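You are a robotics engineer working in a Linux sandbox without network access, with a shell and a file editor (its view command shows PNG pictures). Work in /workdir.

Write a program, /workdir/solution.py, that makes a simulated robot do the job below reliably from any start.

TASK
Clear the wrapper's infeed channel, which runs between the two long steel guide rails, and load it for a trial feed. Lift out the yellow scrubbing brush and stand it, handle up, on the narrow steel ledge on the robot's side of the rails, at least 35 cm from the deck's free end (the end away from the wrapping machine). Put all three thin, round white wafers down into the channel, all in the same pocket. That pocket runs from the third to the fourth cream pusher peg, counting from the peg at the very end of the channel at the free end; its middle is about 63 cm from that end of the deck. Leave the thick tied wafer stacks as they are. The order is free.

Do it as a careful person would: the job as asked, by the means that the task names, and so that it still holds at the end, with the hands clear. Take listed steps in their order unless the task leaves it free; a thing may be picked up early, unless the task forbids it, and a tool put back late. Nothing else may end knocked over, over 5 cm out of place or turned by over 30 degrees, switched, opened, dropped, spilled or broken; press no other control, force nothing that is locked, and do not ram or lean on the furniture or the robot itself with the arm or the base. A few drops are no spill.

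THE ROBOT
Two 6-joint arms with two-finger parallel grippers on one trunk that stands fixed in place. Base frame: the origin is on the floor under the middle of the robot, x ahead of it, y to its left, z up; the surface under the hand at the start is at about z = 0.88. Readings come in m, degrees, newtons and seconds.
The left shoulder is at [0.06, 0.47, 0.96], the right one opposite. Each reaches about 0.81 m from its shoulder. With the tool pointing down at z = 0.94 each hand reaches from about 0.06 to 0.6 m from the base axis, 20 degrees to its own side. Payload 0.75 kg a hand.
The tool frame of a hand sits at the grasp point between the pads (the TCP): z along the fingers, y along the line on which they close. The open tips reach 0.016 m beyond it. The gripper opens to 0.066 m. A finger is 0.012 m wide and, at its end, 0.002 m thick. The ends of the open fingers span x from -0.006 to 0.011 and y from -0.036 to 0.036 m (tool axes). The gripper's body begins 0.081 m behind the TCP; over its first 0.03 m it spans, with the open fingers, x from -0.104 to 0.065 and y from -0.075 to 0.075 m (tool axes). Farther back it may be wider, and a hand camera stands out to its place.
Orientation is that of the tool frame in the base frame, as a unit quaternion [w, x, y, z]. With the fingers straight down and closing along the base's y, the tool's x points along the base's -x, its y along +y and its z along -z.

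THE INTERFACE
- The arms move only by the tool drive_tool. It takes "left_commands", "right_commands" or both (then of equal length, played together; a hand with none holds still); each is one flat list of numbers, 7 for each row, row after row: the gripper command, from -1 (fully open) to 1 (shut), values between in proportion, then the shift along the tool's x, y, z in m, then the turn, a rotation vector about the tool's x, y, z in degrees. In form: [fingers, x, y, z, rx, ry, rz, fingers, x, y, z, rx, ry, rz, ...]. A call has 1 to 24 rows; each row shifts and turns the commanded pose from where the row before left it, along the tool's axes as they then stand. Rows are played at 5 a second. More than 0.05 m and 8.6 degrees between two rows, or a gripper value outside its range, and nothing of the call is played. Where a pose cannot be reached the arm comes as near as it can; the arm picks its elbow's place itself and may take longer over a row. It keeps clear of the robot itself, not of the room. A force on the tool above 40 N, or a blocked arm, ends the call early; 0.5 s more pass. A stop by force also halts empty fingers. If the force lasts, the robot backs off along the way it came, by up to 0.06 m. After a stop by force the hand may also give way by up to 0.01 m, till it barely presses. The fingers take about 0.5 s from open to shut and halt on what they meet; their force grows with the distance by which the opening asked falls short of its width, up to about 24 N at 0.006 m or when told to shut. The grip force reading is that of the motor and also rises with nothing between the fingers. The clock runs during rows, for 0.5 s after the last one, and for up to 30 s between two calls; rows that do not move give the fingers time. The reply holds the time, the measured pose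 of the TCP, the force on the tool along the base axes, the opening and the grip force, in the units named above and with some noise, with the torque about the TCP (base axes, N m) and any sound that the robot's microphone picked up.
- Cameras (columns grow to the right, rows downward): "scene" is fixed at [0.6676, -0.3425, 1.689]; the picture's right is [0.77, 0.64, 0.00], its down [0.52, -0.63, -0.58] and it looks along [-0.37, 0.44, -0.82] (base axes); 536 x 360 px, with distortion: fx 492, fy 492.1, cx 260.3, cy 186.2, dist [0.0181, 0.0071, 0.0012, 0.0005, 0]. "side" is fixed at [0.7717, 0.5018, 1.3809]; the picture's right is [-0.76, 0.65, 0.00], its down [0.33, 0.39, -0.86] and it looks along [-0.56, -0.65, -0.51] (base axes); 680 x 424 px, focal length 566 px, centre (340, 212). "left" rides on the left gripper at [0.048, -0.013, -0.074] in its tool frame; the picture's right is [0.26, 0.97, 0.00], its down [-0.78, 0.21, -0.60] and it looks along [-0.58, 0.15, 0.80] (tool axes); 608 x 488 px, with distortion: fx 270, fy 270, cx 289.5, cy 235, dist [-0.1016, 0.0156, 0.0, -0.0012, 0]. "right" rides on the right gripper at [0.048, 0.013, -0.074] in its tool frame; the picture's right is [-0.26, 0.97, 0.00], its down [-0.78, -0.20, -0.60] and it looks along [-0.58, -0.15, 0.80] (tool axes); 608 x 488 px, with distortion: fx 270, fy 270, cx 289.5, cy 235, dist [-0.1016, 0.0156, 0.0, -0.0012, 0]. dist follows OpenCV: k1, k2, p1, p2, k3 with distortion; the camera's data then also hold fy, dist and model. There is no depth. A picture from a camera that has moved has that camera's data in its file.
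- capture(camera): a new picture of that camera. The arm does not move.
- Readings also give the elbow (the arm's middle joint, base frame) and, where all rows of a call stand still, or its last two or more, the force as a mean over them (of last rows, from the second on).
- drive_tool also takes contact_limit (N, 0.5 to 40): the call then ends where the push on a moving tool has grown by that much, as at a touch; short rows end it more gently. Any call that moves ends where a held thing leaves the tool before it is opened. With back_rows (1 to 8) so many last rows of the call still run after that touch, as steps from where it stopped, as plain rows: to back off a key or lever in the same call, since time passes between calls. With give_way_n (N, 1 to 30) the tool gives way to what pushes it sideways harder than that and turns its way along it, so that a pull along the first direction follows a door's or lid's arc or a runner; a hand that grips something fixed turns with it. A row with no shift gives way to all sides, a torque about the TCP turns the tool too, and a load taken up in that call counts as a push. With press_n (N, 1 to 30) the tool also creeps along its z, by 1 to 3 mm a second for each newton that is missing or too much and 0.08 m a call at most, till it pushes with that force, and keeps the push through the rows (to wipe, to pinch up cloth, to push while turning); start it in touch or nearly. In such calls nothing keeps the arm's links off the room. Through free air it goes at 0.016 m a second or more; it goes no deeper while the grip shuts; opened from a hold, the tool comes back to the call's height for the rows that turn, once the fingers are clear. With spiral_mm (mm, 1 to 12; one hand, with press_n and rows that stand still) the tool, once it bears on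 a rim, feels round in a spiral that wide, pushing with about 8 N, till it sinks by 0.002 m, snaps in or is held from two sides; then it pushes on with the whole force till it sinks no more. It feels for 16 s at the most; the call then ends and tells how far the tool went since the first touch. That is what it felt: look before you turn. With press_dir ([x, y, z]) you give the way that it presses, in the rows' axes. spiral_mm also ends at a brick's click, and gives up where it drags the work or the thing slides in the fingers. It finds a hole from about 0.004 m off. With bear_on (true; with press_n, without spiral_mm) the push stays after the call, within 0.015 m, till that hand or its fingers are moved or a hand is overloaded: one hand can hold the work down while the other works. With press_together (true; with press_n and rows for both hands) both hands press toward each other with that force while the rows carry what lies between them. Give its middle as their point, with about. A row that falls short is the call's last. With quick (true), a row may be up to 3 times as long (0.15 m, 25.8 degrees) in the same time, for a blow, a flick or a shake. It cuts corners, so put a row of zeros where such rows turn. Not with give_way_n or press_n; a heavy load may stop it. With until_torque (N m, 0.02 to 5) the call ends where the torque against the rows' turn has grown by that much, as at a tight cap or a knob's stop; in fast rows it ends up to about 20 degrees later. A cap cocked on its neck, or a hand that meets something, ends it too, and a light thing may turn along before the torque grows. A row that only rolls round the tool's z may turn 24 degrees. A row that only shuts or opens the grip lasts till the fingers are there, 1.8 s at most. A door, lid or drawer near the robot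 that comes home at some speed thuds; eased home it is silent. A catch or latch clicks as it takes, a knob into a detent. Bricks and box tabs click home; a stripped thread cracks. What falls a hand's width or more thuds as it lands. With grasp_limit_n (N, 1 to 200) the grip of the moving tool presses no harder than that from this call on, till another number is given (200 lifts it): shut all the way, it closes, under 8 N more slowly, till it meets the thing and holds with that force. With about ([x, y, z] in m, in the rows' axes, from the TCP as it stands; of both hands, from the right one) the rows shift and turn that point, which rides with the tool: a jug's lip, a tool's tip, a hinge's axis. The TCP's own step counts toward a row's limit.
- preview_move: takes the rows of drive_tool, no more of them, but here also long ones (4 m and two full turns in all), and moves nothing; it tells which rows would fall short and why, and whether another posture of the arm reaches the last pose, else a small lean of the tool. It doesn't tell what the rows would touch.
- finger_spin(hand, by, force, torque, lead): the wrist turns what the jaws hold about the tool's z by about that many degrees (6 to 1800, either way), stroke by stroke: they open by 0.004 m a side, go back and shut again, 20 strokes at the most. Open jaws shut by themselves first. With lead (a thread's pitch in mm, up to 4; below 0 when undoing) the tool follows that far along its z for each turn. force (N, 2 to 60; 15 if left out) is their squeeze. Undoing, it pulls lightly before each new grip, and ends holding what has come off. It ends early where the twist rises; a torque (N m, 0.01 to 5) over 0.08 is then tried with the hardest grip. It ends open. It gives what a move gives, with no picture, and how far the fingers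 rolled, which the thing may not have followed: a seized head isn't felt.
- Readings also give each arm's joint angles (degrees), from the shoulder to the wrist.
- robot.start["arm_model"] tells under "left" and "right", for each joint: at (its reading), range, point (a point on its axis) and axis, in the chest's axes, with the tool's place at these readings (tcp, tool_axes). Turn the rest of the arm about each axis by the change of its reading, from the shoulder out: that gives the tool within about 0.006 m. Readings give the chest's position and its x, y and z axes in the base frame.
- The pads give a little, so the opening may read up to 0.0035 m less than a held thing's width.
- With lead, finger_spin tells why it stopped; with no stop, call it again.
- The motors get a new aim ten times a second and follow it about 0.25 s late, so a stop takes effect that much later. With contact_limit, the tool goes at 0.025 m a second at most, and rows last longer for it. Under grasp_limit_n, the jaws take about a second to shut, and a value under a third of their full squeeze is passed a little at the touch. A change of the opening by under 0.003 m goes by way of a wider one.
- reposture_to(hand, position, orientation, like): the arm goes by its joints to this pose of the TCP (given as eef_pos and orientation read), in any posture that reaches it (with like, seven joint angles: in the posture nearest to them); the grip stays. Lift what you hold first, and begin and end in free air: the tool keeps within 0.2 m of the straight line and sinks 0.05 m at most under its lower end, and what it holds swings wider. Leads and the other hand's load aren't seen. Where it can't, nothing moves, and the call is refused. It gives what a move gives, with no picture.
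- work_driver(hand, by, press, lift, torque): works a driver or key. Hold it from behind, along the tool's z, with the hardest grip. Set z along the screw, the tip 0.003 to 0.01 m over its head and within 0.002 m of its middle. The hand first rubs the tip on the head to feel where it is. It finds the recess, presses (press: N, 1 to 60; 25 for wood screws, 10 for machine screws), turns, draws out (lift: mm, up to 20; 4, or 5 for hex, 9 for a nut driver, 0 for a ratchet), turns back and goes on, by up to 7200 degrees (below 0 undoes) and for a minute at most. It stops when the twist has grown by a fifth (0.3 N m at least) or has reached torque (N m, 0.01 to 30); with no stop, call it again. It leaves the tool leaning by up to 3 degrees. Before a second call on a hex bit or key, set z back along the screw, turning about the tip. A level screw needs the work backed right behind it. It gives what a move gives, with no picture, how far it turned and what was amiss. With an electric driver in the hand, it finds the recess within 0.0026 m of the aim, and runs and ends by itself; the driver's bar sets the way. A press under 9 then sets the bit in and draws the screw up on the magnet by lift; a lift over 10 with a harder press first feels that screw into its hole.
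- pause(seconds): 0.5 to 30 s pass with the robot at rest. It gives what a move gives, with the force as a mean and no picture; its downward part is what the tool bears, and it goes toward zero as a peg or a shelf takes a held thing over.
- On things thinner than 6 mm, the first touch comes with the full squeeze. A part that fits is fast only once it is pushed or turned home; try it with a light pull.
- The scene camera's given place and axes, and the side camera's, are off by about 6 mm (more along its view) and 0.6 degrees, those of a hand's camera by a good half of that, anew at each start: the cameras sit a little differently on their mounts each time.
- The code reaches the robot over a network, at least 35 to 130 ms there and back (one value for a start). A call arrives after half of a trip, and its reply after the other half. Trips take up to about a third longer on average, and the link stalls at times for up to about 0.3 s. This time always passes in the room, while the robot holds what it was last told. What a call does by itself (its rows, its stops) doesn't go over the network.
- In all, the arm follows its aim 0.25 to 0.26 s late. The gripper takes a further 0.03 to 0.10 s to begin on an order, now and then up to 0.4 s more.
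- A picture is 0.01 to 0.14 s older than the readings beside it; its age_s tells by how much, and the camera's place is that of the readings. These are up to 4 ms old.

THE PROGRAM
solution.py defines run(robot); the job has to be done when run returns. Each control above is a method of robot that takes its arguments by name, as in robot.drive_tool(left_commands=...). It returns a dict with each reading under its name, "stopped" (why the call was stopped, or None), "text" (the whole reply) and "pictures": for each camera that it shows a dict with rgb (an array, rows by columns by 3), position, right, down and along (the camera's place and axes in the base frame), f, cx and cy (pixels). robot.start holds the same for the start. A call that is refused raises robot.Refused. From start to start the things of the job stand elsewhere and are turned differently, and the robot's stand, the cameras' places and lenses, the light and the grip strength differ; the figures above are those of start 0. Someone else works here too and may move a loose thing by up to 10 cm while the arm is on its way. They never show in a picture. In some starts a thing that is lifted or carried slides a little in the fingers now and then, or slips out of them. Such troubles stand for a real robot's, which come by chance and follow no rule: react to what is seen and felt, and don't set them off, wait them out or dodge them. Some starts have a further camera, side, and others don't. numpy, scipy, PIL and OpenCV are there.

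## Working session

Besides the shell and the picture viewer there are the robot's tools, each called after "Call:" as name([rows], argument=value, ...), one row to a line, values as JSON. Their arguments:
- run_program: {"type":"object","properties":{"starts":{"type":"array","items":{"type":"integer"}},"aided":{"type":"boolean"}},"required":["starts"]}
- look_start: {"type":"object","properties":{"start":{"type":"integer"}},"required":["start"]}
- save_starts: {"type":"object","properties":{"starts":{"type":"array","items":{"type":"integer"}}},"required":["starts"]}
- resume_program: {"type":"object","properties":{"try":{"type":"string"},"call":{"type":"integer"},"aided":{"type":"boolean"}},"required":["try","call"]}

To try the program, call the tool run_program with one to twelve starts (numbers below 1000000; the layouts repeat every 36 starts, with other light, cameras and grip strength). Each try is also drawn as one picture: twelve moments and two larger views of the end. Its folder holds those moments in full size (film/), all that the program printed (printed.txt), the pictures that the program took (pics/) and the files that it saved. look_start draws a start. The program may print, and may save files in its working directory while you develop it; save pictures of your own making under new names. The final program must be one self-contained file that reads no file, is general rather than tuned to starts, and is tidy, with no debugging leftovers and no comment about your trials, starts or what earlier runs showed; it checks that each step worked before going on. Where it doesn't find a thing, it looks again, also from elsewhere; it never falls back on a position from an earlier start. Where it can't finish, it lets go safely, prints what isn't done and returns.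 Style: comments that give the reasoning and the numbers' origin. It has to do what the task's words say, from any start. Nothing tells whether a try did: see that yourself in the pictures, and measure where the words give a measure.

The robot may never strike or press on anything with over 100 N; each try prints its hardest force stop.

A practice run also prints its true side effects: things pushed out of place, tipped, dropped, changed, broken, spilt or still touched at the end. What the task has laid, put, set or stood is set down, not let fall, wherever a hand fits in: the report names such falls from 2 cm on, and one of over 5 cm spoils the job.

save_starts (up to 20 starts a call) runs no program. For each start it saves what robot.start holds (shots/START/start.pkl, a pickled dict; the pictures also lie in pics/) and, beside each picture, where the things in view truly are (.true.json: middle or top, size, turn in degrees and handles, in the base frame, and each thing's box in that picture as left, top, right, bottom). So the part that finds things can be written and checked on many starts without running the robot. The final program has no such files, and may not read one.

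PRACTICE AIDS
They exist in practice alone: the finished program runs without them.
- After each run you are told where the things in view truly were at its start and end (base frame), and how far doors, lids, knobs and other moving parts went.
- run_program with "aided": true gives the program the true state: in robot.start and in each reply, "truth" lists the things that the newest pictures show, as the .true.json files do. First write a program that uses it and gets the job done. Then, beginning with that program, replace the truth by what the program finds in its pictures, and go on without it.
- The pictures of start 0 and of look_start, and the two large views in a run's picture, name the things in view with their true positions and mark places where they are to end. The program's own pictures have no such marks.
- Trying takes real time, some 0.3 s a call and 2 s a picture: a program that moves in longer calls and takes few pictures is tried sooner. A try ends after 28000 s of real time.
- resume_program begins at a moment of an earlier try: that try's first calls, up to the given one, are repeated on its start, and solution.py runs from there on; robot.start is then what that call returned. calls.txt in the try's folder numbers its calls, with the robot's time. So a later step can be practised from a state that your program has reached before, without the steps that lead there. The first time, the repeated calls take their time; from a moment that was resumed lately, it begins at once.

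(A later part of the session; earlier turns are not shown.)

Call:
run_program(starts=[492276,340503,225594,914097,470220,199071,909606,951153,618034,271828,141421,577215])

```text
start 492276: the program ran to its end; ended at 404 s after 260 calls; force stops 0; side effects: none; picture: runs/038_start492276/film.png
truly, at the start (base frame, m): scrubbing brush middle [0.6, -0.128, 0.922], turned 90.0 degrees; rear ledge top [0.405, 0.17, 0.88], turned 90.0 degrees; single sago wafer middle [0.373, 0.061, 0.882], turned 164.0 degrees; tail feed pocket top [0.6, -0.123, 0.88], turned 90.0 degrees; single sago wafer middle [0.379, -0.089, 0.882], turned -43.0 degrees; single sago wafer middle [0.391, -0.219, 0.882], turned -177.0 degrees; chain pusher middle [0.6, -0.23, 0.882], slid to -0.0 (shut -0.104, open 0.004); chain pusher middle [0.6, -0.015, 0.882], slid to -0.0 (shut -0.104, open 0.004); chain pusher middle [0.6, -0.445, 0.882], slid to -0.0 (shut -0.104, open 0.004); chain pusher middle [0.6, 0.2, 0.882], slid to -0.0 (shut -0.104, open 0.004); fanned tied wafer stack middle [0.6, 0.254, 0.916], turned 90.0 degrees; chain carrier middle [0.596, -0.327, 0.794], slid to 0.0 (shut -0.363, open 1.749)
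truly, at the end (base frame, m): scrubbing brush middle [0.44, -0.294, 0.922], turned 88.0 degrees; rear ledge top [0.405, 0.17, 0.88], turned 90.0 degrees; single sago wafer middle [0.602, -0.086, 0.891], turned -110.0 degrees; tail feed pocket top [0.6, -0.123, 0.88], turned 90.0 degrees; single sago wafer middle [0.602, -0.079, 0.882], turned 39.0 degrees; single sago wafer middle [0.602, -0.087, 0.887], turned -90.0 degrees; medium tied wafer stack middle [0.4, 0.55, 0.917], turned 90.0 degrees; long tied wafer stack middle [0.4, 0.7, 0.917], turned 90.0 degrees; long tied wafer stack middle [0.6, 0.467, 0.916], turned 90.0 degrees; chain pusher middle [0.6, 0.415, 0.882], slid to -0.0 (shut -0.104, open 0.004); chain pusher middle [0.6, -0.445, 0.882], slid to -0.0 (shut -0.104, open 0.004)
truly, parts that move: chain pusher slides from -104 (shut) to 4 (open) mm: -0 at the start, -0 to -0 on the way, -0 at the end; chain carrier slides from -363 (shut) to 1749 (open) mm: 0 at the start, 0 to 0 on the way, 0 at the end; sliding guide rail slides from 0 (shut) to 30 (open) mm: 0 at the start, 0 to 0 on the way, 0 at the end; chain pusher slides from -95 (shut) to 13 (open) mm: -0 at the start, -0 to -0 on the way, -0 at the end; tail clamp knob turns from 0 (shut) to 180 (open) degrees: 0 at the start, 0 to 0 on the way, 0 at the end; chain carrier slides from -460 (shut) to 1653 (open) mm: 0 at the start, 0 to 0 on the way, 0 at the end; chain carrier slides from -244 (shut) to 1868 (open) mm: 0 at the start, 0 to 0 on the way, 0 at the end; chain pusher slides from -4 (shut) to 104 (open) mm: -0 at the start, -0 to -0 on the way, -0 at the end
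Setback: a wafer is not where it was
Done.

start 340503: the program ran to its end; ended at 463 s after 282 calls; force stops 0; side effects: none; picture: runs/038_start340503/film.png
truly, at the start (base frame, m): scrubbing brush middle [0.55, 0.122, 0.922], turned 90.0 degrees; rear ledge top [0.355, 0.42, 0.88], turned 90.0 degrees; single sago wafer middle [0.338, 0.096, 0.882], turned 168.0 degrees; single sago wafer middle [0.39, -0.028, 0.882], turned 30.0 degrees; single sago wafer middle [0.371, -0.211, 0.882], turned -150.0 degrees; medium tied wafer stack middle [0.35, 0.8, 0.917], turned 90.0 degrees; long tied wafer stack middle [0.35, 0.95, 0.917], turned 90.0 degrees; long tied wafer stack middle [0.55, 0.717, 0.916], turned 90.0 degrees; chain pusher middle [0.55, 0.665, 0.882], slid to -0.0 (shut -0.104, open 0.004); chain pusher middle [0.55, 0.88, 0.882], slid to -0.0 (shut -0.104, open 0.004); chain pusher middle [0.55, 0.02, 0.882], slid to -0.0 (shut -0.104, open 0.004); chain pusher middle [0.55, -0.195, 0.882], slid to -0.0 (shut -0.104, open 0.004); short tied wafer stack middle [0.55, 0.98, 0.916], turned 90.0 degrees; fanned tied wafer stack middle [0.55, 0.504, 0.916], turned 90.0 degrees; chain carrier middle [0.546, -0.077, 0.794], slid to 0.0 (shut -0.363, open 1.749); chain carrier middle [0.546, 0.02, 0.794], slid to 0.0 (shut -0.46, open 1.653)
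truly, at the end (base frame, m): scrubbing brush middle [0.384, 0.395, 0.922], turned 89.0 degrees; rear ledge top [0.355, 0.42, 0.88], turned 90.0 degrees; single sago wafer middle [0.547, 0.096, 0.882], turned 85.0 degrees; tail feed pocket top [0.55, 0.127, 0.88], turned 90.0 degrees; single sago wafer middle [0.548, 0.093, 0.887], turned -54.0 degrees; single sago wafer middle [0.547, 0.092, 0.891], turned 127.0 degrees; fanned tied wafer stack middle [0.55, 0.504, 0.916], turned 90.0 degrees; wafer crumb middle [0.452, 0.262, 0.926], turned 95.0 degrees; chain pusher middle [0.55, 0.45, 0.882], slid to -0.0 (shut -0.104, open 0.004); chain pusher middle [0.55, -0.409, 0.873], slid to -0.0 (shut -0.095, open 0.013); sliding guide rail middle [0.623, 0.487, 0.903], slid to 0.0 (shut 0.0, open 0.03); chain pusher middle [0.55, 0.665, 0.882], slid to -0.0 (shut -0.104, open 0.004); long tied wafer stack middle [0.55, 0.717, 0.916], turned 90.0 degrees
truly, parts that move: chain pusher slides from -104 (shut) to 4 (open) mm: -0 at the start, -0 to -0 on the way, -0 at the end; chain carrier slides from -363 (shut) to 1749 (open) mm: 0 at the start, 0 to 0 on the way, 0 at the end; chain carrier slides from -460 (shut) to 1653 (open) mm: 0 at the start, 0 to 0 on the way, 0 at the end; chain pusher slides from -4 (shut) to 104 (open) mm: -0 at the start, -0 to -0 on the way, -0 at the end; sliding guide rail slides from 0 (shut) to 30 (open) mm: 0 at the start, 0 to 0 on the way, 0 at the end; chain carrier slides from -244 (shut) to 1868 (open) mm: 0 at the start, 0 to 0 on the way, 0 at the end; chain carrier slides from -890 (shut) to 1223 (open) mm: 0 at the start, 0 to 0 on the way, 0 at the end; chain carrier slides from -793 (shut) to 1320 (open) mm: 0 at the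 start, 0 to 0 on the way, 0 at the end
Done.

start 225594: the program ran to its end; ended at 447 s after 285 calls; force stops 0; side effects: none; picture: runs/038_start225594/film.png
truly, at the start (base frame, m): scrubbing brush middle [0.6, -0.128, 0.922], turned 90.0 degrees; rear ledge top [0.405, 0.17, 0.88], turned 90.0 degrees; single sago wafer middle [0.422, 0.158, 0.882], turned -114.0 degrees; tail feed pocket top [0.6, -0.123, 0.88], turned 90.0 degrees; single sago wafer middle [0.361, -0.013, 0.882], turned 172.0 degrees; single sago wafer middle [0.374, -0.223, 0.882], turned 73.0 degrees; chain pusher middle [0.6, -0.23, 0.882], slid to -0.0 (shut -0.104, open 0.004); chain pusher middle [0.6, -0.015, 0.882], slid to -0.0 (shut -0.104, open 0.004); chain pusher middle [0.6, -0.445, 0.882], slid to -0.0 (shut -0.104, open 0.004); chain pusher middle [0.6, 0.2, 0.882], slid to -0.0 (shut -0.104, open 0.004); fanned tied wafer stack middle [0.6, 0.254, 0.916], turned 90.0 degrees; chain carrier middle [0.596, -0.327, 0.794], slid to 0.0 (shut -0.363, open 1.749)
truly, at the end (base frame, m): scrubbing brush middle [0.434, -0.294, 0.922], turned 90.0 degrees; rear ledge top [0.405, 0.17, 0.88], turned 90.0 degrees; single sago wafer middle [0.599, -0.084, 0.891], turned -37.0 degrees; tail feed pocket top [0.6, -0.123, 0.88], turned 90.0 degrees; single sago wafer middle [0.599, -0.083, 0.887], turned -107.0 degrees; single sago wafer middle [0.598, -0.088, 0.882], turned 156.0 degrees; medium tied wafer stack middle [0.4, 0.55, 0.917], turned 90.0 degrees; long tied wafer stack middle [0.4, 0.7, 0.917], turned 90.0 degrees; long tied wafer stack middle [0.6, 0.467, 0.916], turned 90.0 degrees; chain pusher middle [0.6, 0.415, 0.882], slid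 to -0.0 (shut -0.104, open 0.004); chain pusher middle [0.6, -0.445, 0.882], slid to -0.0 (shut -0.104, open 0.004)
truly, parts that move: chain pusher slides from -104 (shut) to 4 (open) mm: -0 at the start, -0 to -0 on the way, -0 at the end; chain carrier slides from -363 (shut) to 1749 (open) mm: 0 at the start, 0 to 0 on the way, 0 at the end; sliding guide rail slides from 0 (shut) to 30 (open) mm: 0 at the start, 0 to 0 on the way, 0 at the end; chain carrier slides from -675 (shut) to 1438 (open) mm: 0 at the start, 0 to 0 on the way, 0 at the end; chain carrier slides from -244 (shut) to 1868 (open) mm: 0 at the start, 0 to 0 on the way, 0 at the end; chain carrier slides from -148 (shut) to 1965 (open) mm: 0 at the start, 0 to 0 on the way, 0 at the end; tail clamp knob turns from 0 (shut) to 180 (open) degrees: 0 at the start, 0 to 0 on the way, 0 at the end; chain pusher slides from -95 (shut) to 13 (open) mm: -0 at the start, -0 to -0 on the way, -0 at the end
Setback: a wafer is not where it was
Done.

start 914097: the program ran to its end; ended at 414 s after 248 calls; force stops 0; side effects: none; picture: runs/038_start914097/film.png
truly, at the start (base frame, m): scrubbing brush middle [0.6, -0.228, 0.922], turned 90.0 degrees; rear ledge top [0.405, 0.07, 0.88], turned 90.0 degrees; single sago wafer middle [0.45, 0.006, 0.882], turned -119.0 degrees; single sago wafer middle [0.369, -0.136, 0.882], turned -6.0 degrees; single sago wafer middle [0.402, -0.244, 0.882], turned -179.0 degrees; chain pusher middle [0.6, -0.33, 0.882], slid to -0.0 (shut -0.104, open 0.004); fanned tied wafer stack middle [0.6, 0.154, 0.916], turned 90.0 degrees; chain pusher middle [0.6, 0.1, 0.882], slid to -0.0 (shut -0.104, open 0.004); chain pusher middle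 [0.6, -0.115, 0.882], slid to -0.0 (shut -0.104, open 0.004); chain carrier middle [0.596, -0.212, 0.794], slid to 0.0 (shut -0.578, open 1.534); chain carrier middle [0.596, -0.33, 0.794], slid to 0.0 (shut -0.46, open 1.653); chain carrier middle [0.596, 0.003, 0.794], slid to 0.0 (shut -0.793, open 1.32); chain carrier middle [0.596, 0.1, 0.794], slid to 0.0 (shut -0.89, open 1.223)
truly, at the end (base frame, m): scrubbing brush middle [0.435, -0.39, 0.922], turned 91.0 degrees; rear ledge top [0.405, 0.07, 0.88], turned 90.0 degrees; single sago wafer middle [0.603, -0.184, 0.887], turned -35.0 degrees; tail feed pocket top [0.6, -0.223, 0.88], turned 90.0 degrees; single sago wafer middle [0.601, -0.186, 0.891], turned 72.0 degrees; single sago wafer middle [0.6, -0.183, 0.882], turned -99.0 degrees; medium tied wafer stack middle [0.4, 0.45, 0.917], turned 90.0 degrees; long tied wafer stack middle [0.4, 0.6, 0.917], turned 90.0 degrees; long tied wafer stack middle [0.6, 0.367, 0.916], turned 90.0 degrees; short tied wafer stack middle [0.6, 0.63, 0.916], turned 90.0 degrees; chain pusher middle [0.6, 0.53, 0.882], slid to -0.0 (shut -0.104, open 0.004); chain pusher middle [0.6, -0.546, 0.882], slid to -0.0 (shut -0.104, open 0.004)
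truly, parts that move: chain pusher slides from -104 (shut) to 4 (open) mm: -0 at the start, -0 to -0 on the way, -0 at the end; chain carrier slides from -578 (shut) to 1534 (open) mm: 0 at the start, 0 to 0 on the way, 0 at the end; chain carrier slides from -460 (shut) to 1653 (open) mm: 0 at the start, 0 to 0 on the way, 0 at the end; chain carrier slides from -793 (shut) to 1320 (open) mm: 0 at the start, 0 to 0 on the way, 0 at the end; chain carrier slides from -890 (shut) to 1223 (open) mm: 0 at the start, 0 to 0 on the way, 0 at the end; sliding guide rail slides from 0 (shut) to 30 (open) mm: 0 at the start, 0 to 0 on the way, 0 at the end; chain pusher slides from -4 (shut) to 104 (open) mm: -0 at the start, -0 to -0 on the way, -0 at the end; chain pusher slides from -95 (shut) to 13 (open) mm: -0 at the start, -0 to -0 on the way, -0 at the end
Setback: a wafer is not where it was
Done.

start 470220: the program ran to its end; ended at 426 s after 256 calls; force stops 0; side effects: none; picture: runs/038_start470220/film.png
truly, at the start (base frame, m): scrubbing brush middle [0.544, -0.091, 0.922], turned -91.0 degrees; rear ledge top [0.355, 0.22, 0.88], turned 90.0 degrees; single sago wafer middle [0.38, 0.139, 0.882], turned 98.0 degrees; tail feed pocket top [0.55, -0.073, 0.88], turned 90.0 degrees; single sago wafer middle [0.355, 0.035, 0.882], turned 90.0 degrees; single sago wafer middle [0.341, -0.061, 0.882], turned -161.0 degrees; chain pusher middle [0.55, -0.608, 0.873], slid to -0.0 (shut -0.095, open 0.013); chain pusher middle [0.55, 0.035, 0.882], slid to -0.0 (shut -0.104, open 0.004); chain pusher middle [0.55, 0.25, 0.882], slid to -0.0 (shut -0.104, open 0.004); fanned tied wafer stack middle [0.55, 0.304, 0.916], turned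 90.0 degrees; chain carrier middle [0.545, 0.035, 0.794], slid to 0.0 (shut -0.675, open 1.438); chain carrier middle [0.545, 0.154, 0.794], slid to 0.0 (shut -0.793, open 1.32); chain carrier middle [0.546, -0.061, 0.794], slid to 0.0 (shut -0.578, open 1.534); chain pusher middle [0.55, -0.18, 0.882], slid to -0.0 (shut -0.104, open 0.004); sliding guide rail middle [0.623, 0.288, 0.903], slid to 0.0 (shut 0.0, open 0.03)
truly, at the end (base frame, m): scrubbing brush middle [0.387, -0.246, 0.922], turned -89.0 degrees; rear ledge top [0.355, 0.22, 0.88], turned 90.0 degrees; single sago wafer middle [0.546, -0.037, 0.891], turned -179.0 degrees; tail feed pocket top [0.55, -0.073, 0.88], turned 90.0 degrees; single sago wafer middle [0.551, -0.034, 0.887], turned 176.0 degrees; single sago wafer middle [0.548, -0.036, 0.882], turned -77.0 degrees; medium tied wafer stack middle [0.35, 0.6, 0.917], turned 90.0 degrees; long tied wafer stack middle [0.55, 0.517, 0.916], turned 90.0 degrees; chain pusher middle [0.55, 0.465, 0.882], slid to -0.0 (shut -0.104, open 0.004); chain pusher middle [0.55, -0.395, 0.882], slid to -0.0 (shut -0.104, open 0.004); fanned tied wafer stack middle [0.55, 0.304, 0.916], turned 90.0 degrees; long tied wafer stack middle [0.35, 0.75, 0.917], turned 90.0 degrees; chain pusher middle [0.55, -0.608, 0.873], slid to -0.0 (shut -0.095, open 0.013)
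truly, parts that move: chain pusher slides from -95 (shut) to 13 (open) mm: -0 at the start, -0 to -0 on the way, -0 at the end; chain pusher slides from -104 (shut) to 4 (open) mm: -0 at the start, -0 to -0 on the way, -0 at the end; chain carrier slides from -675 (shut) to 1438 (open) mm: 0 at the start, 0 to 0 on the way, 0 at the end; chain carrier slides from -793 (shut) to 1320 (open) mm: 0 at the start, 0 to 0 on the way, 0 at the end; chain carrier slides from -578 (shut) to 1534 (open) mm: 0 at the start, 0 to 0 on the way, 0 at the end; sliding guide rail slides from 0 (shut) to 30 (open) mm: 0 at the start, 0 to 0 on the way, 0 at the end; chain carrier slides from -244 (shut) to 1868 (open) mm: 0 at the start, 0 to 0 on the way, 0 at the end; chain carrier slides from -148 (shut) to 1965 (open) mm: 0 at the start, 0 to 0 on the way, 0 at the end
Setback: a wafer is not where it was
Done.

start 199071: the program ran to its end; ended at 479 s after 289 calls; force stops 0; side effects: none; picture: runs/038_start199071/film.png
truly, at the start (base frame, m): scrubbing brush middle [0.55, 0.022, 0.922], turned 90.0 degrees; rear ledge top [0.355, 0.32, 0.88], turned 90.0 degrees; single sago wafer middle [0.352, 0.098, 0.882], turned 18.0 degrees; tail feed pocket top [0.55, 0.027, 0.88], turned 90.0 degrees; single sago wafer middle [0.386, -0.034, 0.882], turned 128.0 degrees; single sago wafer middle [0.359, -0.275, 0.882], turned 83.0 degrees; chain pusher middle [0.55, 0.135, 0.882], slid to -0.0 (shut -0.104, open 0.004); chain pusher middle [0.55, -0.08, 0.882], slid to -0.0 (shut -0.104, open 0.004); chain pusher middle [0.55, -0.295, 0.882], slid to -0.0 (shut -0.104, open 0.004); chain carrier middle [0.546, -0.177, 0.794], slid to 0.0 (shut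 -0.363, open 1.749); chain pusher middle [0.55, 0.35, 0.882], slid to -0.0 (shut -0.104, open 0.004); chain carrier middle [0.546, 0.253, 0.794], slid to 0.0 (shut -0.793, open 1.32)
truly, at the end (base frame, m): scrubbing brush middle [0.386, 0.299, 0.922], turned 90.0 degrees; rear ledge top [0.355, 0.32, 0.88], turned 90.0 degrees; single sago wafer middle [0.547, -0.007, 0.882], turned -61.0 degrees; tail feed pocket top [0.55, 0.027, 0.88], turned 90.0 degrees; single sago wafer middle [0.55, -0.017, 0.887], turned 52.0 degrees; single sago wafer middle [0.549, -0.015, 0.891], turned 0.0 degrees; fanned tied wafer stack middle [0.55, 0.404, 0.916], turned 90.0 degrees; medium tied wafer stack middle [0.35, 0.7, 0.917], turned 90.0 degrees; long tied wafer stack middle [0.55, 0.617, 0.916], turned 90.0 degrees; chain pusher middle [0.55, 0.565, 0.882], slid to -0.0 (shut -0.104, open 0.004); chain pusher middle [0.55, -0.509, 0.873], slid to -0.0 (shut -0.095, open 0.013); chain pusher middle [0.55, 0.35, 0.882], slid to -0.0 (shut -0.104, open 0.004); sliding guide rail middle [0.623, 0.387, 0.903], slid to 0.0 (shut 0.0, open 0.03); chain pusher middle [0.55, -0.295, 0.882], slid to -0.0 (shut -0.104, open 0.004); wafer crumb middle [0.452, 0.162, 0.926], turned 95.0 degrees
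truly, parts that move: chain pusher slides from -104 (shut) to 4 (open) mm: -0 at the start, -0 to -0 on the way, -0 at the end; chain carrier slides from -363 (shut) to 1749 (open) mm: 0 at the start, 0 to 0 on the way, 0 at the end; chain carrier slides from -793 (shut) to 1320 (open) mm: 0 at the start, 0 to 0 on the way, 0 at the end; sliding guide rail slides from 0 (shut) to 30 (open) mm: 0 at the start, 0 to 0 on the way, 0 at the end; chain pusher slides from -95 (shut) to 13 (open) mm: -0 at the start, -0 to -0 on the way, -0 at the end; chain carrier slides from -244 (shut) to 1868 (open) mm: 0 at the start, 0 to 0 on the way, 0 at the end; tail clamp knob turns from 0 (shut) to 180 (open) degrees: 0 at the start, 0 to 0 on the way, 0 at the end; chain carrier slides from -675 (shut) to 1438 (open) mm: 0 at the start, 0 to 0 on the way, 0 at the end
Done.

start 909606: the program ran to its end; ended at 446 s after 260 calls; force stops 1, the hardest at 40 N; side effects: none; picture: runs/038_start909606/film.png
truly, at the start (base frame, m): scrubbing brush middle [0.55, 0.022, 0.922], turned 90.0 degrees; rear ledge top [0.355, 0.32, 0.88], turned 90.0 degrees; single sago wafer middle [0.311, 0.081, 0.882], turned 15.0 degrees; tail feed pocket top [0.55, 0.027, 0.88], turned 90.0 degrees; single sago wafer middle [0.389, -0.076, 0.882], turned 141.0 degrees; single sago wafer middle [0.392, -0.218, 0.882], turned -128.0 degrees; medium tied wafer stack middle [0.35, 0.7, 0.917], turned 90.0 degrees; long tied wafer stack middle [0.35, 0.85, 0.917], turned 90.0 degrees; long tied wafer stack middle [0.55, 0.617, 0.916], turned 90.0 degrees; chain pusher middle [0.55, 0.78, 0.882], slid to -0.0 (shut -0.104, open 0.004); short tied wafer stack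 middle [0.55, 0.88, 0.916], turned 90.0 degrees; chain pusher middle [0.55, 0.565, 0.882], slid to -0.0 (shut -0.104, open 0.004); chain pusher middle [0.55, -0.08, 0.882], slid to -0.0 (shut -0.104, open 0.004); chain pusher middle [0.55, -0.295, 0.882], slid to -0.0 (shut -0.104, open 0.004); chain carrier middle [0.546, -0.177, 0.794], slid to 0.0 (shut -0.363, open 1.749); fanned tied wafer stack middle [0.55, 0.404, 0.916], turned 90.0 degrees
truly, at the end (base frame, m): scrubbing brush middle [0.384, 0.298, 0.922], turned 90.0 degrees; rear ledge top [0.355, 0.32, 0.88], turned 90.0 degrees; single sago wafer middle [0.548, -0.01, 0.882], turned -65.0 degrees; tail feed pocket top [0.55, 0.027, 0.88], turned 90.0 degrees; single sago wafer middle [0.55, -0.011, 0.887], turned 58.0 degrees; single sago wafer middle [0.548, -0.007, 0.891], turned 151.0 degrees; fanned tied wafer stack middle [0.55, 0.404, 0.916], turned 90.0 degrees; medium tied wafer stack middle [0.35, 0.7, 0.917], turned 90.0 degrees; long tied wafer stack middle [0.55, 0.617, 0.916], turned 90.0 degrees; chain pusher middle [0.55, 0.565, 0.882], slid to -0.0 (shut -0.104, open 0.004); chain pusher middle [0.55, -0.509, 0.873], slid to -0.0 (shut -0.095, open 0.013); chain pusher middle [0.55, 0.35, 0.882], slid to -0.0 (shut -0.104, open 0.004); sliding guide rail middle [0.623, 0.387, 0.903], slid to 0.0 (shut 0.0, open 0.03); chain pusher middle [0.55, -0.295, 0.882], slid to -0.0 (shut -0.104, open 0.004)
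truly, parts that move: chain pusher slides from -104 (shut) to 4 (open) mm: -0 at the start, -0 to -0 on the way, -0 at the end; chain carrier slides from -363 (shut) to 1749 (open) mm: 0 at the start, 0 to 0 on the way, 0 at the end; sliding guide rail slides from 0 (shut) to 30 (open) mm: 0 at the start, 0 to 0 on the way, 0 at the end; chain carrier slides from -148 (shut) to 1965 (open) mm: 0 at the start, 0 to 0 on the way, 0 at the end; chain carrier slides from -793 (shut) to 1320 (open) mm: 0 at the start, 0 to 0 on the way, 0 at the end; chain pusher slides from -95 (shut) to 13 (open) mm: -0 at the start, -0 to -0 on the way, -0 at the end; tail clamp knob turns from 0 (shut) to 180 (open) degrees: 0 at the start, 0 to 0 on the way, 0 at the end; chain carrier slides from -244 (shut) to 1868 (open) mm: 0 at the start, 0 to 0 on the way, 0 at the end
Done.

start 951153: the program ran to its end; ended at 427 s after 269 calls; force stops 0; side effects: none; picture: runs/038_start951153/film.png
truly, at the start (base frame, m): scrubbing brush middle [0.543, 0.246, 0.922], turned 90.0 degrees; rear ledge top [0.355, 0.52, 0.88], turned 90.0 degrees; single sago wafer middle [0.329, 0.321, 0.882], turned 39.0 degrees; tail feed pocket top [0.55, 0.227, 0.88], turned 90.0 degrees; single sago wafer middle [0.353, 0.135, 0.882], turned 124.0 degrees; single sago wafer middle [0.367, -0.023, 0.882], turned 150.0 degrees; chain pusher middle [0.55, 0.335, 0.882], slid to -0.0 (shut -0.104, open 0.004); chain pusher middle [0.55, 0.55, 0.882], slid to -0.0 (shut -0.104, open 0.004); fanned tied wafer stack middle [0.55, 0.604, 0.916], turned 90.0 degrees; chain carrier middle [0.546, 0.335, 0.794], slid to 0.0 (shut -0.675, open 1.438); sliding guide rail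 middle [0.623, 0.587, 0.903], slid to 0.0 (shut 0.0, open 0.03); chain pusher middle [0.55, 0.12, 0.882], slid to -0.0 (shut -0.104, open 0.004); chain pusher middle [0.55, -0.309, 0.873], slid to -0.0 (shut -0.095, open 0.013)
truly, at the end (base frame, m): scrubbing brush middle [0.384, 0.493, 0.922], turned 90.0 degrees; rear ledge top [0.355, 0.52, 0.88], turned 90.0 degrees; single sago wafer middle [0.547, 0.18, 0.891], turned -24.0 degrees; tail feed pocket top [0.55, 0.227, 0.88], turned 90.0 degrees; single sago wafer middle [0.55, 0.182, 0.882], turned 57.0 degrees; single sago wafer middle [0.552, 0.179, 0.887], turned 84.0 degrees; wafer crumb middle [0.452, 0.362, 0.926], turned 95.0 degrees; fanned tied wafer stack middle [0.55, 0.604, 0.916], turned 90.0 degrees; chain pusher middle [0.55, 0.55, 0.882], slid to -0.0 (shut -0.104, open 0.004); chain pusher middle [0.55, 0.335, 0.882], slid to -0.0 (shut -0.104, open 0.004); chain pusher middle [0.55, -0.309, 0.873], slid to -0.0 (shut -0.095, open 0.013); sliding guide rail middle [0.623, 0.587, 0.903], slid to 0.0 (shut 0.0, open 0.03)
truly, parts that move: chain pusher slides from -104 (shut) to 4 (open) mm: -0 at the start, -0 to -0 on the way, -0 at the end; chain carrier slides from -675 (shut) to 1438 (open) mm: 0 at the start, 0 to 0 on the way, 0 at the end; sliding guide rail slides from 0 (shut) to 30 (open) mm: 0 at the start, 0 to 0 on the way, 0 at the end; chain pusher slides from -95 (shut) to 13 (open) mm: -0 at the start, -0 to -0 on the way, -0 at the end; chain carrier slides from -363 (shut) to 1749 (open) mm: 0 at the start, 0 to 0 on the way, 0 at the end; chain carrier slides from -148 (shut) to 1965 (open) mm: 0 at the start, 0 to 0 on the way, 0 at the end; tail clamp knob turns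 from 0 (shut) to 180 (open) degrees: 0 at the start, 0 to 0 on the way, 0 at the end; chain carrier slides from -793 (shut) to 1320 (open) mm: 0 at the start, 0 to 0 on the way, 0 at the end
Setback: a wafer is not where it was
Done.

start 618034: the program ran to its end; ended at 442 s after 263 calls; force stops 0; side effects: none; picture: runs/038_start618034/film.png
truly, at the start (base frame, m): scrubbing brush middle [0.55, 0.022, 0.922], turned 90.0 degrees; rear ledge top [0.355, 0.32, 0.88], turned 90.0 degrees; single sago wafer middle [0.389, -0.052, 0.882], turned 58.0 degrees; tail feed pocket top [0.55, 0.027, 0.88], turned 90.0 degrees; single sago wafer middle [0.34, -0.166, 0.882], turned -14.0 degrees; single sago wafer middle [0.309, -0.263, 0.882], turned -179.0 degrees; medium tied wafer stack middle [0.35, 0.7, 0.917], turned 90.0 degrees; long tied wafer stack middle [0.35, 0.85, 0.917], turned 90.0 degrees; long tied wafer stack middle [0.55, 0.617, 0.916], turned 90.0 degrees; chain pusher middle [0.55, 0.565, 0.882], slid to -0.0 (shut -0.104, open 0.004); chain pusher middle [0.55, 0.78, 0.882], slid to -0.0 (shut -0.104, open 0.004); short tied wafer stack middle [0.55, 0.88, 0.916], turned 90.0 degrees; fanned tied wafer stack middle [0.55, 0.404, 0.916], turned 90.0 degrees; chain pusher middle [0.55, -0.295, 0.882], slid to -0.0 (shut -0.104, open 0.004); chain pusher middle [0.55, -0.08, 0.882], slid to -0.0 (shut -0.104, open 0.004); chain carrier middle [0.546, 0.468, 0.794], slid to 0.0 (shut -1.008, open 1.104)
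truly, at the end (base frame, m): scrubbing brush middle [0.387, 0.296, 0.922], turned 90.0 degrees; rear ledge top [0.355, 0.32, 0.88], turned 90.0 degrees; single sago wafer middle [0.547, -0.008, 0.882], turned -22.0 degrees; tail feed pocket top [0.55, 0.027, 0.88], turned 90.0 degrees; single sago wafer middle [0.551, -0.008, 0.887], turned -93.0 degrees; single sago wafer middle [0.55, -0.006, 0.891], turned 101.0 degrees; fanned tied wafer stack middle [0.55, 0.404, 0.916], turned 90.0 degrees; medium tied wafer stack middle [0.35, 0.7, 0.917], turned 90.0 degrees; long tied wafer stack middle [0.55, 0.617, 0.916], turned 90.0 degrees; chain pusher middle [0.55, -0.509, 0.873], slid to -0.0 (shut -0.095, open 0.013); chain pusher middle [0.55, 0.565, 0.882], slid to -0.0 (shut -0.104, open 0.004); chain pusher middle [0.55, 0.35, 0.882], slid to -0.0 (shut -0.104, open 0.004); sliding guide rail middle [0.623, 0.387, 0.903], slid to 0.0 (shut 0.0, open 0.03); chain pusher middle [0.55, -0.295, 0.882], slid to -0.0 (shut -0.104, open 0.004); wafer crumb middle [0.452, 0.162, 0.926], turned 95.0 degrees
truly, parts that move: chain pusher slides from -104 (shut) to 4 (open) mm: -0 at the start, -0 to -0 on the way, -0 at the end; chain carrier slides from -1008 (shut) to 1104 (open) mm: 0 at the start, 0 to 0 on the way, 0 at the end; sliding guide rail slides from 0 (shut) to 30 (open) mm: 0 at the start, 0 to 0 on the way, 0 at the end; chain pusher slides from -95 (shut) to 13 (open) mm: -0 at the start, -0 to -0 on the way, -0 at the end; tail clamp knob turns from 0 (shut) to 180 (open) degrees: 0 at the start, 0 to 0 on the way, 0 at the end; chain carrier slides from -460 (shut) to 1653 (open) mm: 0 at the start, 0 to 0 on the way, 0 at the end; chain carrier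 slides from -363 (shut) to 1749 (open) mm: 0 at the start, 0 to 0 on the way, 0 at the end; chain pusher slides from -4 (shut) to 104 (open) mm: -0 at the start, -0 to -0 on the way, -0 at the end
Done.

start 271828: the program ran to its end; ended at 419 s after 253 calls; force stops 0; side effects: none; picture: runs/038_start271828/film.png
truly, at the start (base frame, m): scrubbing brush middle [0.55, 0.122, 0.922], turned 90.0 degrees; rear ledge top [0.355, 0.42, 0.88], turned 90.0 degrees; single sago wafer middle [0.384, 0.196, 0.882], turned 29.0 degrees; single sago wafer middle [0.38, 0.074, 0.882], turned -47.0 degrees; single sago wafer middle [0.311, -0.171, 0.882], turned 74.0 degrees; chain pusher middle [0.55, 0.235, 0.882], slid to -0.0 (shut -0.104, open 0.004); chain pusher middle [0.55, 0.02, 0.882], slid to -0.0 (shut -0.104, open 0.004); chain pusher middle [0.55, -0.195, 0.882], slid to -0.0 (shut -0.104, open 0.004); chain carrier middle [0.546, 0.138, 0.794], slid to 0.0 (shut -0.578, open 1.534); chain carrier middle [0.546, 0.235, 0.794], slid to 0.0 (shut -0.675, open 1.438); chain carrier middle [0.546, -0.077, 0.794], slid to 0.0 (shut -0.363, open 1.749); chain carrier middle [0.546, 0.02, 0.794], slid to 0.0 (shut -0.46, open 1.653); chain pusher middle [0.55, 0.45, 0.882], slid to -0.0 (shut -0.104, open 0.004); chain carrier middle [0.546, 0.353, 0.794], slid to 0.0 (shut -0.793, open 1.32)
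truly, at the end (base frame, m): scrubbing brush middle [0.383, 0.611, 0.922], turned 90.0 degrees; rear ledge top [0.355, 0.42, 0.88], turned 90.0 degrees; single sago wafer middle [0.552, 0.307, 0.882], turned -35.0 degrees; tail feed pocket top [0.55, 0.127, 0.88], turned 90.0 degrees; single sago wafer middle [0.549, 0.303, 0.887], turned -109.0 degrees; single sago wafer middle [0.549, 0.304, 0.891], turned 14.0 degrees; fanned tied wafer stack middle [0.55, 0.504, 0.916], turned 90.0 degrees; wafer crumb middle [0.452, 0.262, 0.926], turned 95.0 degrees; chain pusher middle [0.55, 0.45, 0.882], slid to -0.0 (shut -0.104, open 0.004); chain pusher middle [0.55, -0.409, 0.873], slid to -0.0 (shut -0.095, open 0.013); sliding guide rail middle [0.623, 0.487, 0.903], slid to 0.0 (shut 0.0, open 0.03); chain pusher middle [0.55, 0.665, 0.882], slid to -0.0 (shut -0.104, open 0.004); long tied wafer stack middle [0.55, 0.717, 0.916], turned 90.0 degrees
truly, parts that move: chain pusher slides from -104 (shut) to 4 (open) mm: -0 at the start, -0 to -0 on the way, -0 at the end; chain carrier slides from -578 (shut) to 1534 (open) mm: 0 at the start, 0 to 0 on the way, 0 at the end; chain carrier slides from -675 (shut) to 1438 (open) mm: 0 at the start, 0 to 0 on the way, 0 at the end; chain carrier slides from -363 (shut) to 1749 (open) mm: 0 at the start, 0 to 0 on the way, 0 at the end; chain carrier slides from -460 (shut) to 1653 (open) mm: 0 at the start, 0 to 0 on the way, 0 at the end; chain carrier slides from -793 (shut) to 1320 (open) mm: 0 at the start, 0 to 0 on the way, 0 at the end; sliding guide rail slides from 0 (shut) to 30 (open) mm: 0 at the start, 0 to 0 on the way, 0 at the end; chain pusher slides from -95 (shut) to 13 (open) mm: -0 at the start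, -0 to -0 on the way, -0 at the end
Done.

start 141421: the program ran to its end; ended at 1364 s after 846 calls; force stops 2, the hardest at 40 N; side effects: stack was pushed out of place; picture: runs/038_start141421/film.png
truly, at the start (base frame, m): scrubbing brush middle [0.6, -0.228, 0.922], turned 90.0 degrees; rear ledge top [0.405, 0.07, 0.88], turned 90.0 degrees; single sago wafer middle [0.409, 0.067, 0.882], turned 20.0 degrees; single sago wafer middle [0.404, -0.154, 0.882], turned 12.0 degrees; single sago wafer middle [0.363, -0.257, 0.882], turned -168.0 degrees; medium tied wafer stack middle [0.4, 0.45, 0.917], turned 90.0 degrees; long tied wafer stack middle [0.4, 0.6, 0.917], turned 90.0 degrees; long tied wafer stack middle [0.6, 0.367, 0.916], turned 90.0 degrees; chain pusher middle [0.6, 0.53, 0.882], slid to -0.0 (shut -0.104, open 0.004); short tied wafer stack middle [0.6, 0.63, 0.916], turned 90.0 degrees; chain pusher middle [0.6, 0.315, 0.882], slid to -0.0 (shut -0.104, open 0.004); chain pusher middle [0.6, -0.33, 0.882], slid to -0.0 (shut -0.104, open 0.004); chain pusher middle [0.6, -0.115, 0.882], slid to -0.0 (shut -0.104, open 0.004); fanned tied wafer stack middle [0.6, 0.154, 0.916], turned 90.0 degrees; chain carrier middle [0.596, -0.33, 0.794], slid to 0.0 (shut -0.46, open 1.653); long tied wafer stack middle [0.78, 0.54, 0.917], turned 76.0 degrees
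truly, at the end (base frame, m): scrubbing brush middle [0.437, 0.474, 0.922], turned 90.0 degrees; rear ledge top [0.405, 0.07, 0.88], turned 90.0 degrees; single sago wafer middle [0.676, 0.142, 0.927], turned -82.0 degrees; tail feed pocket top [0.6, -0.223, 0.88], turned 90.0 degrees; single sago wafer middle [0.679, 0.122, 0.932], turned -51.0 degrees; single sago wafer middle [0.677, 0.182, 0.933], turned 163.0 degrees; medium tied wafer stack middle [0.359, 0.52, 0.917], turned 162.0 degrees; long tied wafer stack middle [0.399, 0.603, 0.917], turned 90.0 degrees; long tied wafer stack middle [0.6, 0.367, 0.916], turned 90.0 degrees; short tied wafer stack middle [0.6, 0.63, 0.916], turned 90.0 degrees; chain pusher middle [0.6, 0.53, 0.882], slid to -0.0 (shut -0.104, open 0.004); chain pusher middle [0.6, -0.546, 0.882], slid to -0.0 (shut -0.104, open 0.004)
truly, parts that move: chain pusher slides from -104 (shut) to 4 (open) mm: -0 at the start, -0 to -0 on the way, -0 at the end; chain carrier slides from -460 (shut) to 1653 (open) mm: 0 at the start, 0 to 0 on the way, 0 at the end; sliding guide rail slides from 0 (shut) to 30 (open) mm: 0 at the start, 0 to 0 on the way, 0 at the end; chain carrier slides from -890 (shut) to 1223 (open) mm: 0 at the start, -0.1 to 0 on the way, -0.1 at the end; chain carrier slides from -793 (shut) to 1320 (open) mm: 0 at the start, 0 to 0 on the way, 0 at the end; chain pusher slides from -4 (shut) to 104 (open) mm: -0 at the start, -0 to -0 on the way, -0 at the end; chain carrier slides from -363 (shut) to 1749 (open) mm: 0 at the start, 0 to 0 on the way, 0 at the end; chain carrier slides from -1008 (shut) to 1104 (open) mm: 0 at the start, 0 to 0 on the way, 0 at the end
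Setback: the left arm stopped in row 8 (left hand): the force on the tool passed its limit at 40 N (the readings are from after the stop); the commanded pose is now the measured one
Setback: the left arm stopped in row 8 (left hand): the force on the tool passed its limit at 40 N (the readings are from after the stop); the commanded pose is now the measured one
Setback: a wafer is not where it was
Setback: a wafer is not where it was
Setback: no further wafer was found
Setback: no further wafer was found
Setback: no further wafer was found
Setback: no further wafer was found
Setback: no further wafer was found
Setback: no further wafer was found
Setback: no further wafer was found
Setback: no further wafer was found
Setback: no further wafer was found
Setback: no further wafer was found
Setback: no further wafer was found
Setback: no further wafer was found
Not done: the pocket lacks 1 of the three wafers; the wafer laid last was not seen to lie flat in the pocket.

start 577215: the program ran to its end; ended at 446 s after 262 calls; force stops 0; side effects: none; picture: runs/038_start577215/film.png
truly, at the start (base frame, m): scrubbing brush middle [0.55, 0.022, 0.922], turned 90.0 degrees; rear ledge top [0.355, 0.32, 0.88], turned 90.0 degrees; single sago wafer middle [0.352, 0.098, 0.882], turned 18.0 degrees; single sago wafer middle [0.386, -0.034, 0.882], turned 128.0 degrees; single sago wafer middle [0.359, -0.275, 0.882], turned 83.0 degrees; wafer crumb middle [0.452, 0.162, 0.926], turned 95.0 degrees; chain pusher middle [0.55, -0.08, 0.882], slid to -0.0 (shut -0.104, open 0.004); chain pusher middle [0.55, 0.135, 0.882], slid to -0.0 (shut -0.104, open 0.004); chain pusher middle [0.55, -0.295, 0.882], slid to -0.0 (shut -0.104, open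 0.004); chain carrier middle [0.546, -0.177, 0.794], slid to 0.0 (shut -0.363, open 1.749); chain carrier middle [0.546, -0.08, 0.794], slid to 0.0 (shut -0.46, open 1.653); chain carrier middle [0.546, 0.135, 0.794], slid to 0.0 (shut -0.675, open 1.438); chain pusher middle [0.55, -0.177, 0.782], slid to -0.0 (shut -0.004, open 0.104); chain carrier middle [0.546, 0.038, 0.794], slid to 0.0 (shut -0.578, open 1.534); chain pusher middle [0.55, 0.35, 0.882], slid to -0.0 (shut -0.104, open 0.004); chain carrier middle [0.546, -0.295, 0.794], slid to 0.0 (shut -0.244, open 1.868)
truly, at the end (base frame, m): scrubbing brush middle [0.39, 0.294, 0.922], turned 90.0 degrees; rear ledge top [0.355, 0.32, 0.88], turned 90.0 degrees; single sago wafer middle [0.549, -0.013, 0.882], turned -64.0 degrees; tail feed pocket top [0.55, 0.027, 0.88], turned 90.0 degrees; single sago wafer middle [0.552, -0.017, 0.887], turned 55.0 degrees; single sago wafer middle [0.549, -0.007, 0.891], turned 1.0 degrees; fanned tied wafer stack middle [0.55, 0.404, 0.916], turned 90.0 degrees; medium tied wafer stack middle [0.35, 0.7, 0.917], turned 90.0 degrees; long tied wafer stack middle [0.55, 0.617, 0.916], turned 90.0 degrees; chain pusher middle [0.55, -0.509, 0.873], slid to -0.0 (shut -0.095, open 0.013); chain pusher middle [0.55, 0.35, 0.882], slid to -0.0 (shut -0.104, open 0.004); sliding guide rail middle [0.623, 0.387, 0.903], slid to 0.0 (shut 0.0, open 0.03); wafer crumb middle [0.452, 0.162, 0.926], turned 95.0 degrees; chain pusher middle [0.55, -0.295, 0.882], slid to -0.0 (shut -0.104, open 0.004)
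truly, parts that move: chain pusher slides from -104 (shut) to 4 (open) mm: -0 at the start, -0 to -0 on the way, -0 at the end; chain carrier slides from -363 (shut) to 1749 (open) mm: 0 at the start, 0 to 0 on the way, 0 at the end; chain carrier slides from -460 (shut) to 1653 (open) mm: 0 at the start, 0 to 0 on the way, 0 at the end; chain carrier slides from -675 (shut) to 1438 (open) mm: 0 at the start, 0 to 0 on the way, 0 at the end; chain pusher slides from -4 (shut) to 104 (open) mm: -0 at the start, -0 to -0 on the way, -0 at the end; chain carrier slides from -578 (shut) to 1534 (open) mm: 0 at the start, 0 to 0 on the way, 0 at the end; chain carrier slides from -244 (shut) to 1868 (open) mm: 0 at the start, 0 to 0 on the way, 0 at the end; chain pusher slides from -95 (shut) to 13 (open) mm: -0 at the start, -0 to -0 on the way, -0 at the end
Done.
```

```bash
cd /workdir; sed -n '/^def find_centre_line/,/^def yellow_patch/p' src/p4.py; cat dev/off.py; ls runs/038_start271828/pics | grep png | head -26 | tr '\n' ' '; echo; ls runs/038_start141421/pics | grep png | head -26 | tr '\n' ' '; dev/mk.sh
```

```text
def find_centre_line(views, rough):
    """cx, as the place where most stretches show both lines at their known distance."""
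    step = 0.001
    xs = rough + np.arange(-0.40, 0.0, step)
    candidates = rough + np.arange(-0.1, 0.1, step)
    score = np.zeros(len(candidates))
    for view in views:
        rise = rises(view, xs, view.eye[1] + np.arange(-0.3, 0.31, 0.04))
        votes = maximum_filter1d(np.clip(rise, 0, 0.25), 7, axis=1).sum(axis=0)
        for X in (EDGE, RAIL_FOOT):
            score += np.interp(candidates + X, xs, votes)
    return candidates[gaussian_filter1d(score, 2).argmax()]


def find_pocket(views, cx):
    """y of the pocket's middle, and whether both the pegs and the deck's free end bear it out.

    The pegs give the place to within whole pitches; the free end gives the count.
    """
    ys = np.arange(-1.15, 0.9, 0.001)
    pegs, ends, lines = np.zeros(len(ys)), np.zeros(len(ys)), []
    for view in views:
        # A peg's top is a bright spot on the centre line, darker 9 mm to either side.
        x, y = np.meshgrid(cx + np.linspace(-0.002, 0.002, 5), ys, indexing="ij")
        points = np.stack([x, y, np.full(x.shape, RAIL_TOP - 0.007)], -1)
        line = gaussian_filter1d(view.look_up(view.white, points).mean(axis=0), 1.5)
        spot = np.nan_to_num(line - np.maximum(np.roll(line, 9), np.roll(line, -9)))
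        pegs += np.clip(spot / 0.2, 0, 1) * (view.steepness(points[0]) > 0.55)
        # The free end is a straight step from the floor up to brighter steel, across the ledge.
        x, y = np.meshgrid(cx + np.linspace(-0.26, -0.16, 15), ys, indexing="ij")
        points = np.stack([x, y, np.full(x.shape, DECK)], -1)
        strip = np.log(view.look_up(view.white, points) + 0.1)
        step = np.nan_to_num(np.roll(strip, -4, axis=1) - np.roll(strip, 4, axis=1))
        ends += np.clip(np.median(step, axis=0) / 0.12, 0, 1) * (view.steepness(points[7]) > 0.55)
        lines += [p[1] for X in (EDGE, RAIL_FOOT) for p in find_line(view, cx, X, 0.003)]
    pegs, ends = (gaussian_filter1d(maximum_filter1d(np.minimum(votes, 2), 7), 2) for votes in (pegs, ends))
    candidates = np.arange(-0.45, 0.5, 0.001)
    comb = sum(np.interp(candidates + Y, ys, pegs) for Y in PEGS)
    end = np.interp(candidates + FREE_END, ys, ends)
    # Mirror images make steps too, but the deck's long lines run on past those.
    beyond = np.searchsorted(np.sort(lines), candidates + FREE_END - 0.03)
    best = np.argmax(comb + 2 * end - 0.3 * beyond)
    return candidates[best], comb[best] > 1.5 and end[best] > 0.5


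# --------------------------------------------------------------------------
# Finding the brush
# --------------------------------------------------------------------------

# The brush's yellow parts: x runs toward its pointed end, z up from the bristle tips.
# The back is a plate (half its width along x), the handle a tube about this line.
BRUSH_OUTLINE = np.array([(-0.081, 0.0175), (-0.073, 0.0235), (0.04, 0.031), (0.063, 0.022), (0.081, 0.003)])
BRUSH_TUBE = subdivide([[-0.062, 0, 0.045], [-0.062, 0, 0.065], [-0.054, 0, BRUSH_HANDLE],
                        [0.034, 0, BRUSH_HANDLE], [0.045, 0, 0.065], [0.045, 0, 0.045]], 0.007)
# For clearances it is two boxes: the body, which is bristles and back, and the handle's arch.
BRUSH_BOXES = np.array([[[-0.082, -0.03, 0.0], [0.082, 0.03, 0.038]],
                        [[-0.075, -0.012, 0.038], [0.058, 0.012, BRUSH_TOP]]])
BRUSH_PARTS = [box_skin(low, high, 0.024) for low, high in BRUSH_BOXES]
BRUSH_SKIN = np.vstack(BRUSH_PARTS)


def brush_overlap(view, p, R):
    """Yellow pixels less other pixels within the brush's outline, were it at this pose; and their count."""
    rays, values = view.yellow_rays
    eye, to_brush = (view.eye - p) @ R, (view.axes.T @ R).astype(np.float32)

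    def meets(rays, centres, radius):
        d = np.atleast_2d(centres) - eye
        return (rays @ (to_brush @ d.T).astype(np.float32)
                > np.sqrt(np.maximum((d * d).sum(axis=1) - radius ** 2, 0))).any(axis=1)

    def crosses(rays, z):
        reach = (z - eye[2]) / np.where(rays[:, 2], rays[:, 2], 1e-9)
        x, y = (eye[:2] + rays[:, :2] * reach[:, None]).T
        return (reach > 0) & (np.abs(y) < np.interp(x, *BRUSH_OUTLINE.T, left=0, right=0))

    near = meets(rays, UP * BRUSH_MIDDLE, 0.085) | (np.linalg.norm(eye) < 0.15)
    rays, values = rays[near], values[near]
    inside = meets(rays, BRUSH_TUBE, 0.012)
    rays = rays @ to_brush
    inside |= crosses(rays, 0.029) | crosses(rays, 0.036)
    if eye[2] < 0.0:        # from beneath, the bristles hide what is behind them
        inside &= ~(crosses(rays, 0.005) | crosses(rays, 0.018))
    return 9 * float(values[inside].sum()), 9 * int(inside.sum())


def yellow_patch(view):
import sys,pickle,json,glob,time,numpy as np,cv2,types
np.set_printoptions(precision=4,suppress=True,linewidth=200)
src=''.join(open(f).read() for f in sorted(glob.glob('/workdir/src/p*.py')))
S=types.ModuleType('S'); exec(compile(src,'all','exec'),S.__dict__)
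OFFS=json.load(open('/workdir/dev/offs.json'))
def loadlog(n,run='010'):
    st,LOG=pickle.load(open(f'/workdir/runs/{run}_start{n}/log.pkl','rb'))
    robot=types.SimpleNamespace(start=st); arms={a:S.Arm(robot,a) for a in('left','right')}
    V=[]
    for l in LOG:
        if l['arm']: arms[l['arm']].width=l['width']
        V.append(S.View(l['pic'],arms.get(l['arm'])))
    T={}
    for l in LOG:
        for t in l['truth'] or []:
            if 'centre' in t: T[(t['name'],tuple(t['centre']))]=t
    W=np.array([k[1][:2] for k in T if k[0]=='single sago wafer']); B=[T[k] for k in T if k[0]=='scrubbing brush'][0]
    return robot,arms,V,W,B,OFFS[str(n%36)]
def rect(v,xr,yr,step,z):
    uv=v.pixels(v.directions(S.grid(xr,yr,step,z))).astype(np.float32); return cv2.remap(v.rgb,uv[...,0],uv[...,1],cv2.INTER_LINEAR)
def save(p,rgb): cv2.imwrite(p,np.ascontiguousarray(rgb[:,:,::-1]))
def tile(ims,nc):
    ims=list(ims)
    while len(ims)%nc: ims.append(ims[0]*0)
    return np.vstack([np.hstack(ims[i:i+nc]) for i in range(0,len(ims),nc)])
def calibrated(n):
    robot,arms,V,W,B,(cx,y0)=loadlog(n); cals,c,y=pickle.load(open('/workdir/dev/cals.pkl','rb'))[n]
    for a,cal in zip(arms.values(),cals): a.cal=cal
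    for v in V[1:]: v.refresh()
    d=np.array([c-cx,y-y0]); return list(arms.values()),V[1:],W+d,np.r_[B['centre'][:2]+d,B['yaw']],c,y
def lastrun(n=None):
    return sorted(glob.glob('/workdir/runs/*' if n is None else f'/workdir/runs/*_start{n}'))[-1]
def loadrun(d):
    if not d.startswith('/'): d=glob.glob(f'/workdir/runs/{d}_*')[0] if '_' not in d else '/workdir/runs/'+d
    st,views,log=pickle.load(open(d+'/log.pkl','rb')); J=S.Job(types.SimpleNamespace(start=st))
    try:
        cals,J.cx,J.y0,J.wafers=pickle.load(open(d+'/state.pkl','rb'))
        for a,c in zip(J.arms,cals): a.cal=c
    except FileNotFoundError: pass
    A={a.name:a for a in J.arms}; V={}
    for l in views:
        if l["arm"]: A[l["arm"]].width=l["width"]; A[l["arm"]].load=1 if 0.012<l["width"]<0.042 else None
        V[l['n']]=S.View(l['pic'],A.get(l['arm'])); V[l['n']].truth=l.get('truth'); V[l['n']].width=l['width']
    return J,V,log
000_left.png 000_right.png 000_scene.png 000_side.png 004_scene.png 006_left.png 008_left.png 011_left.png 013_left.png 015_left.png 018_left.png 020_left.png 023_left.png 028_right.png 031_right.png 033_right.png 035_right.png 038_right.png 040_right.png 043_right.png 045_right.png 049_right.png 053_left.png 056_left.png 058_left.png 061_left.png 
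000_left.png 000_right.png 000_scene.png 000_side.png 003_scene.png 005_left.png 007_left.png 010_left.png 012_left.png 014_left.png 017_left.png 019_left.png 022_left.png 027_right.png 030_right.png 032_right.png 034_right.png 037_right.png 039_right.png 042_right.png 044_right.png 048_right.png 052_left.png 054_left.png 056_left.png 060_right.png 
```

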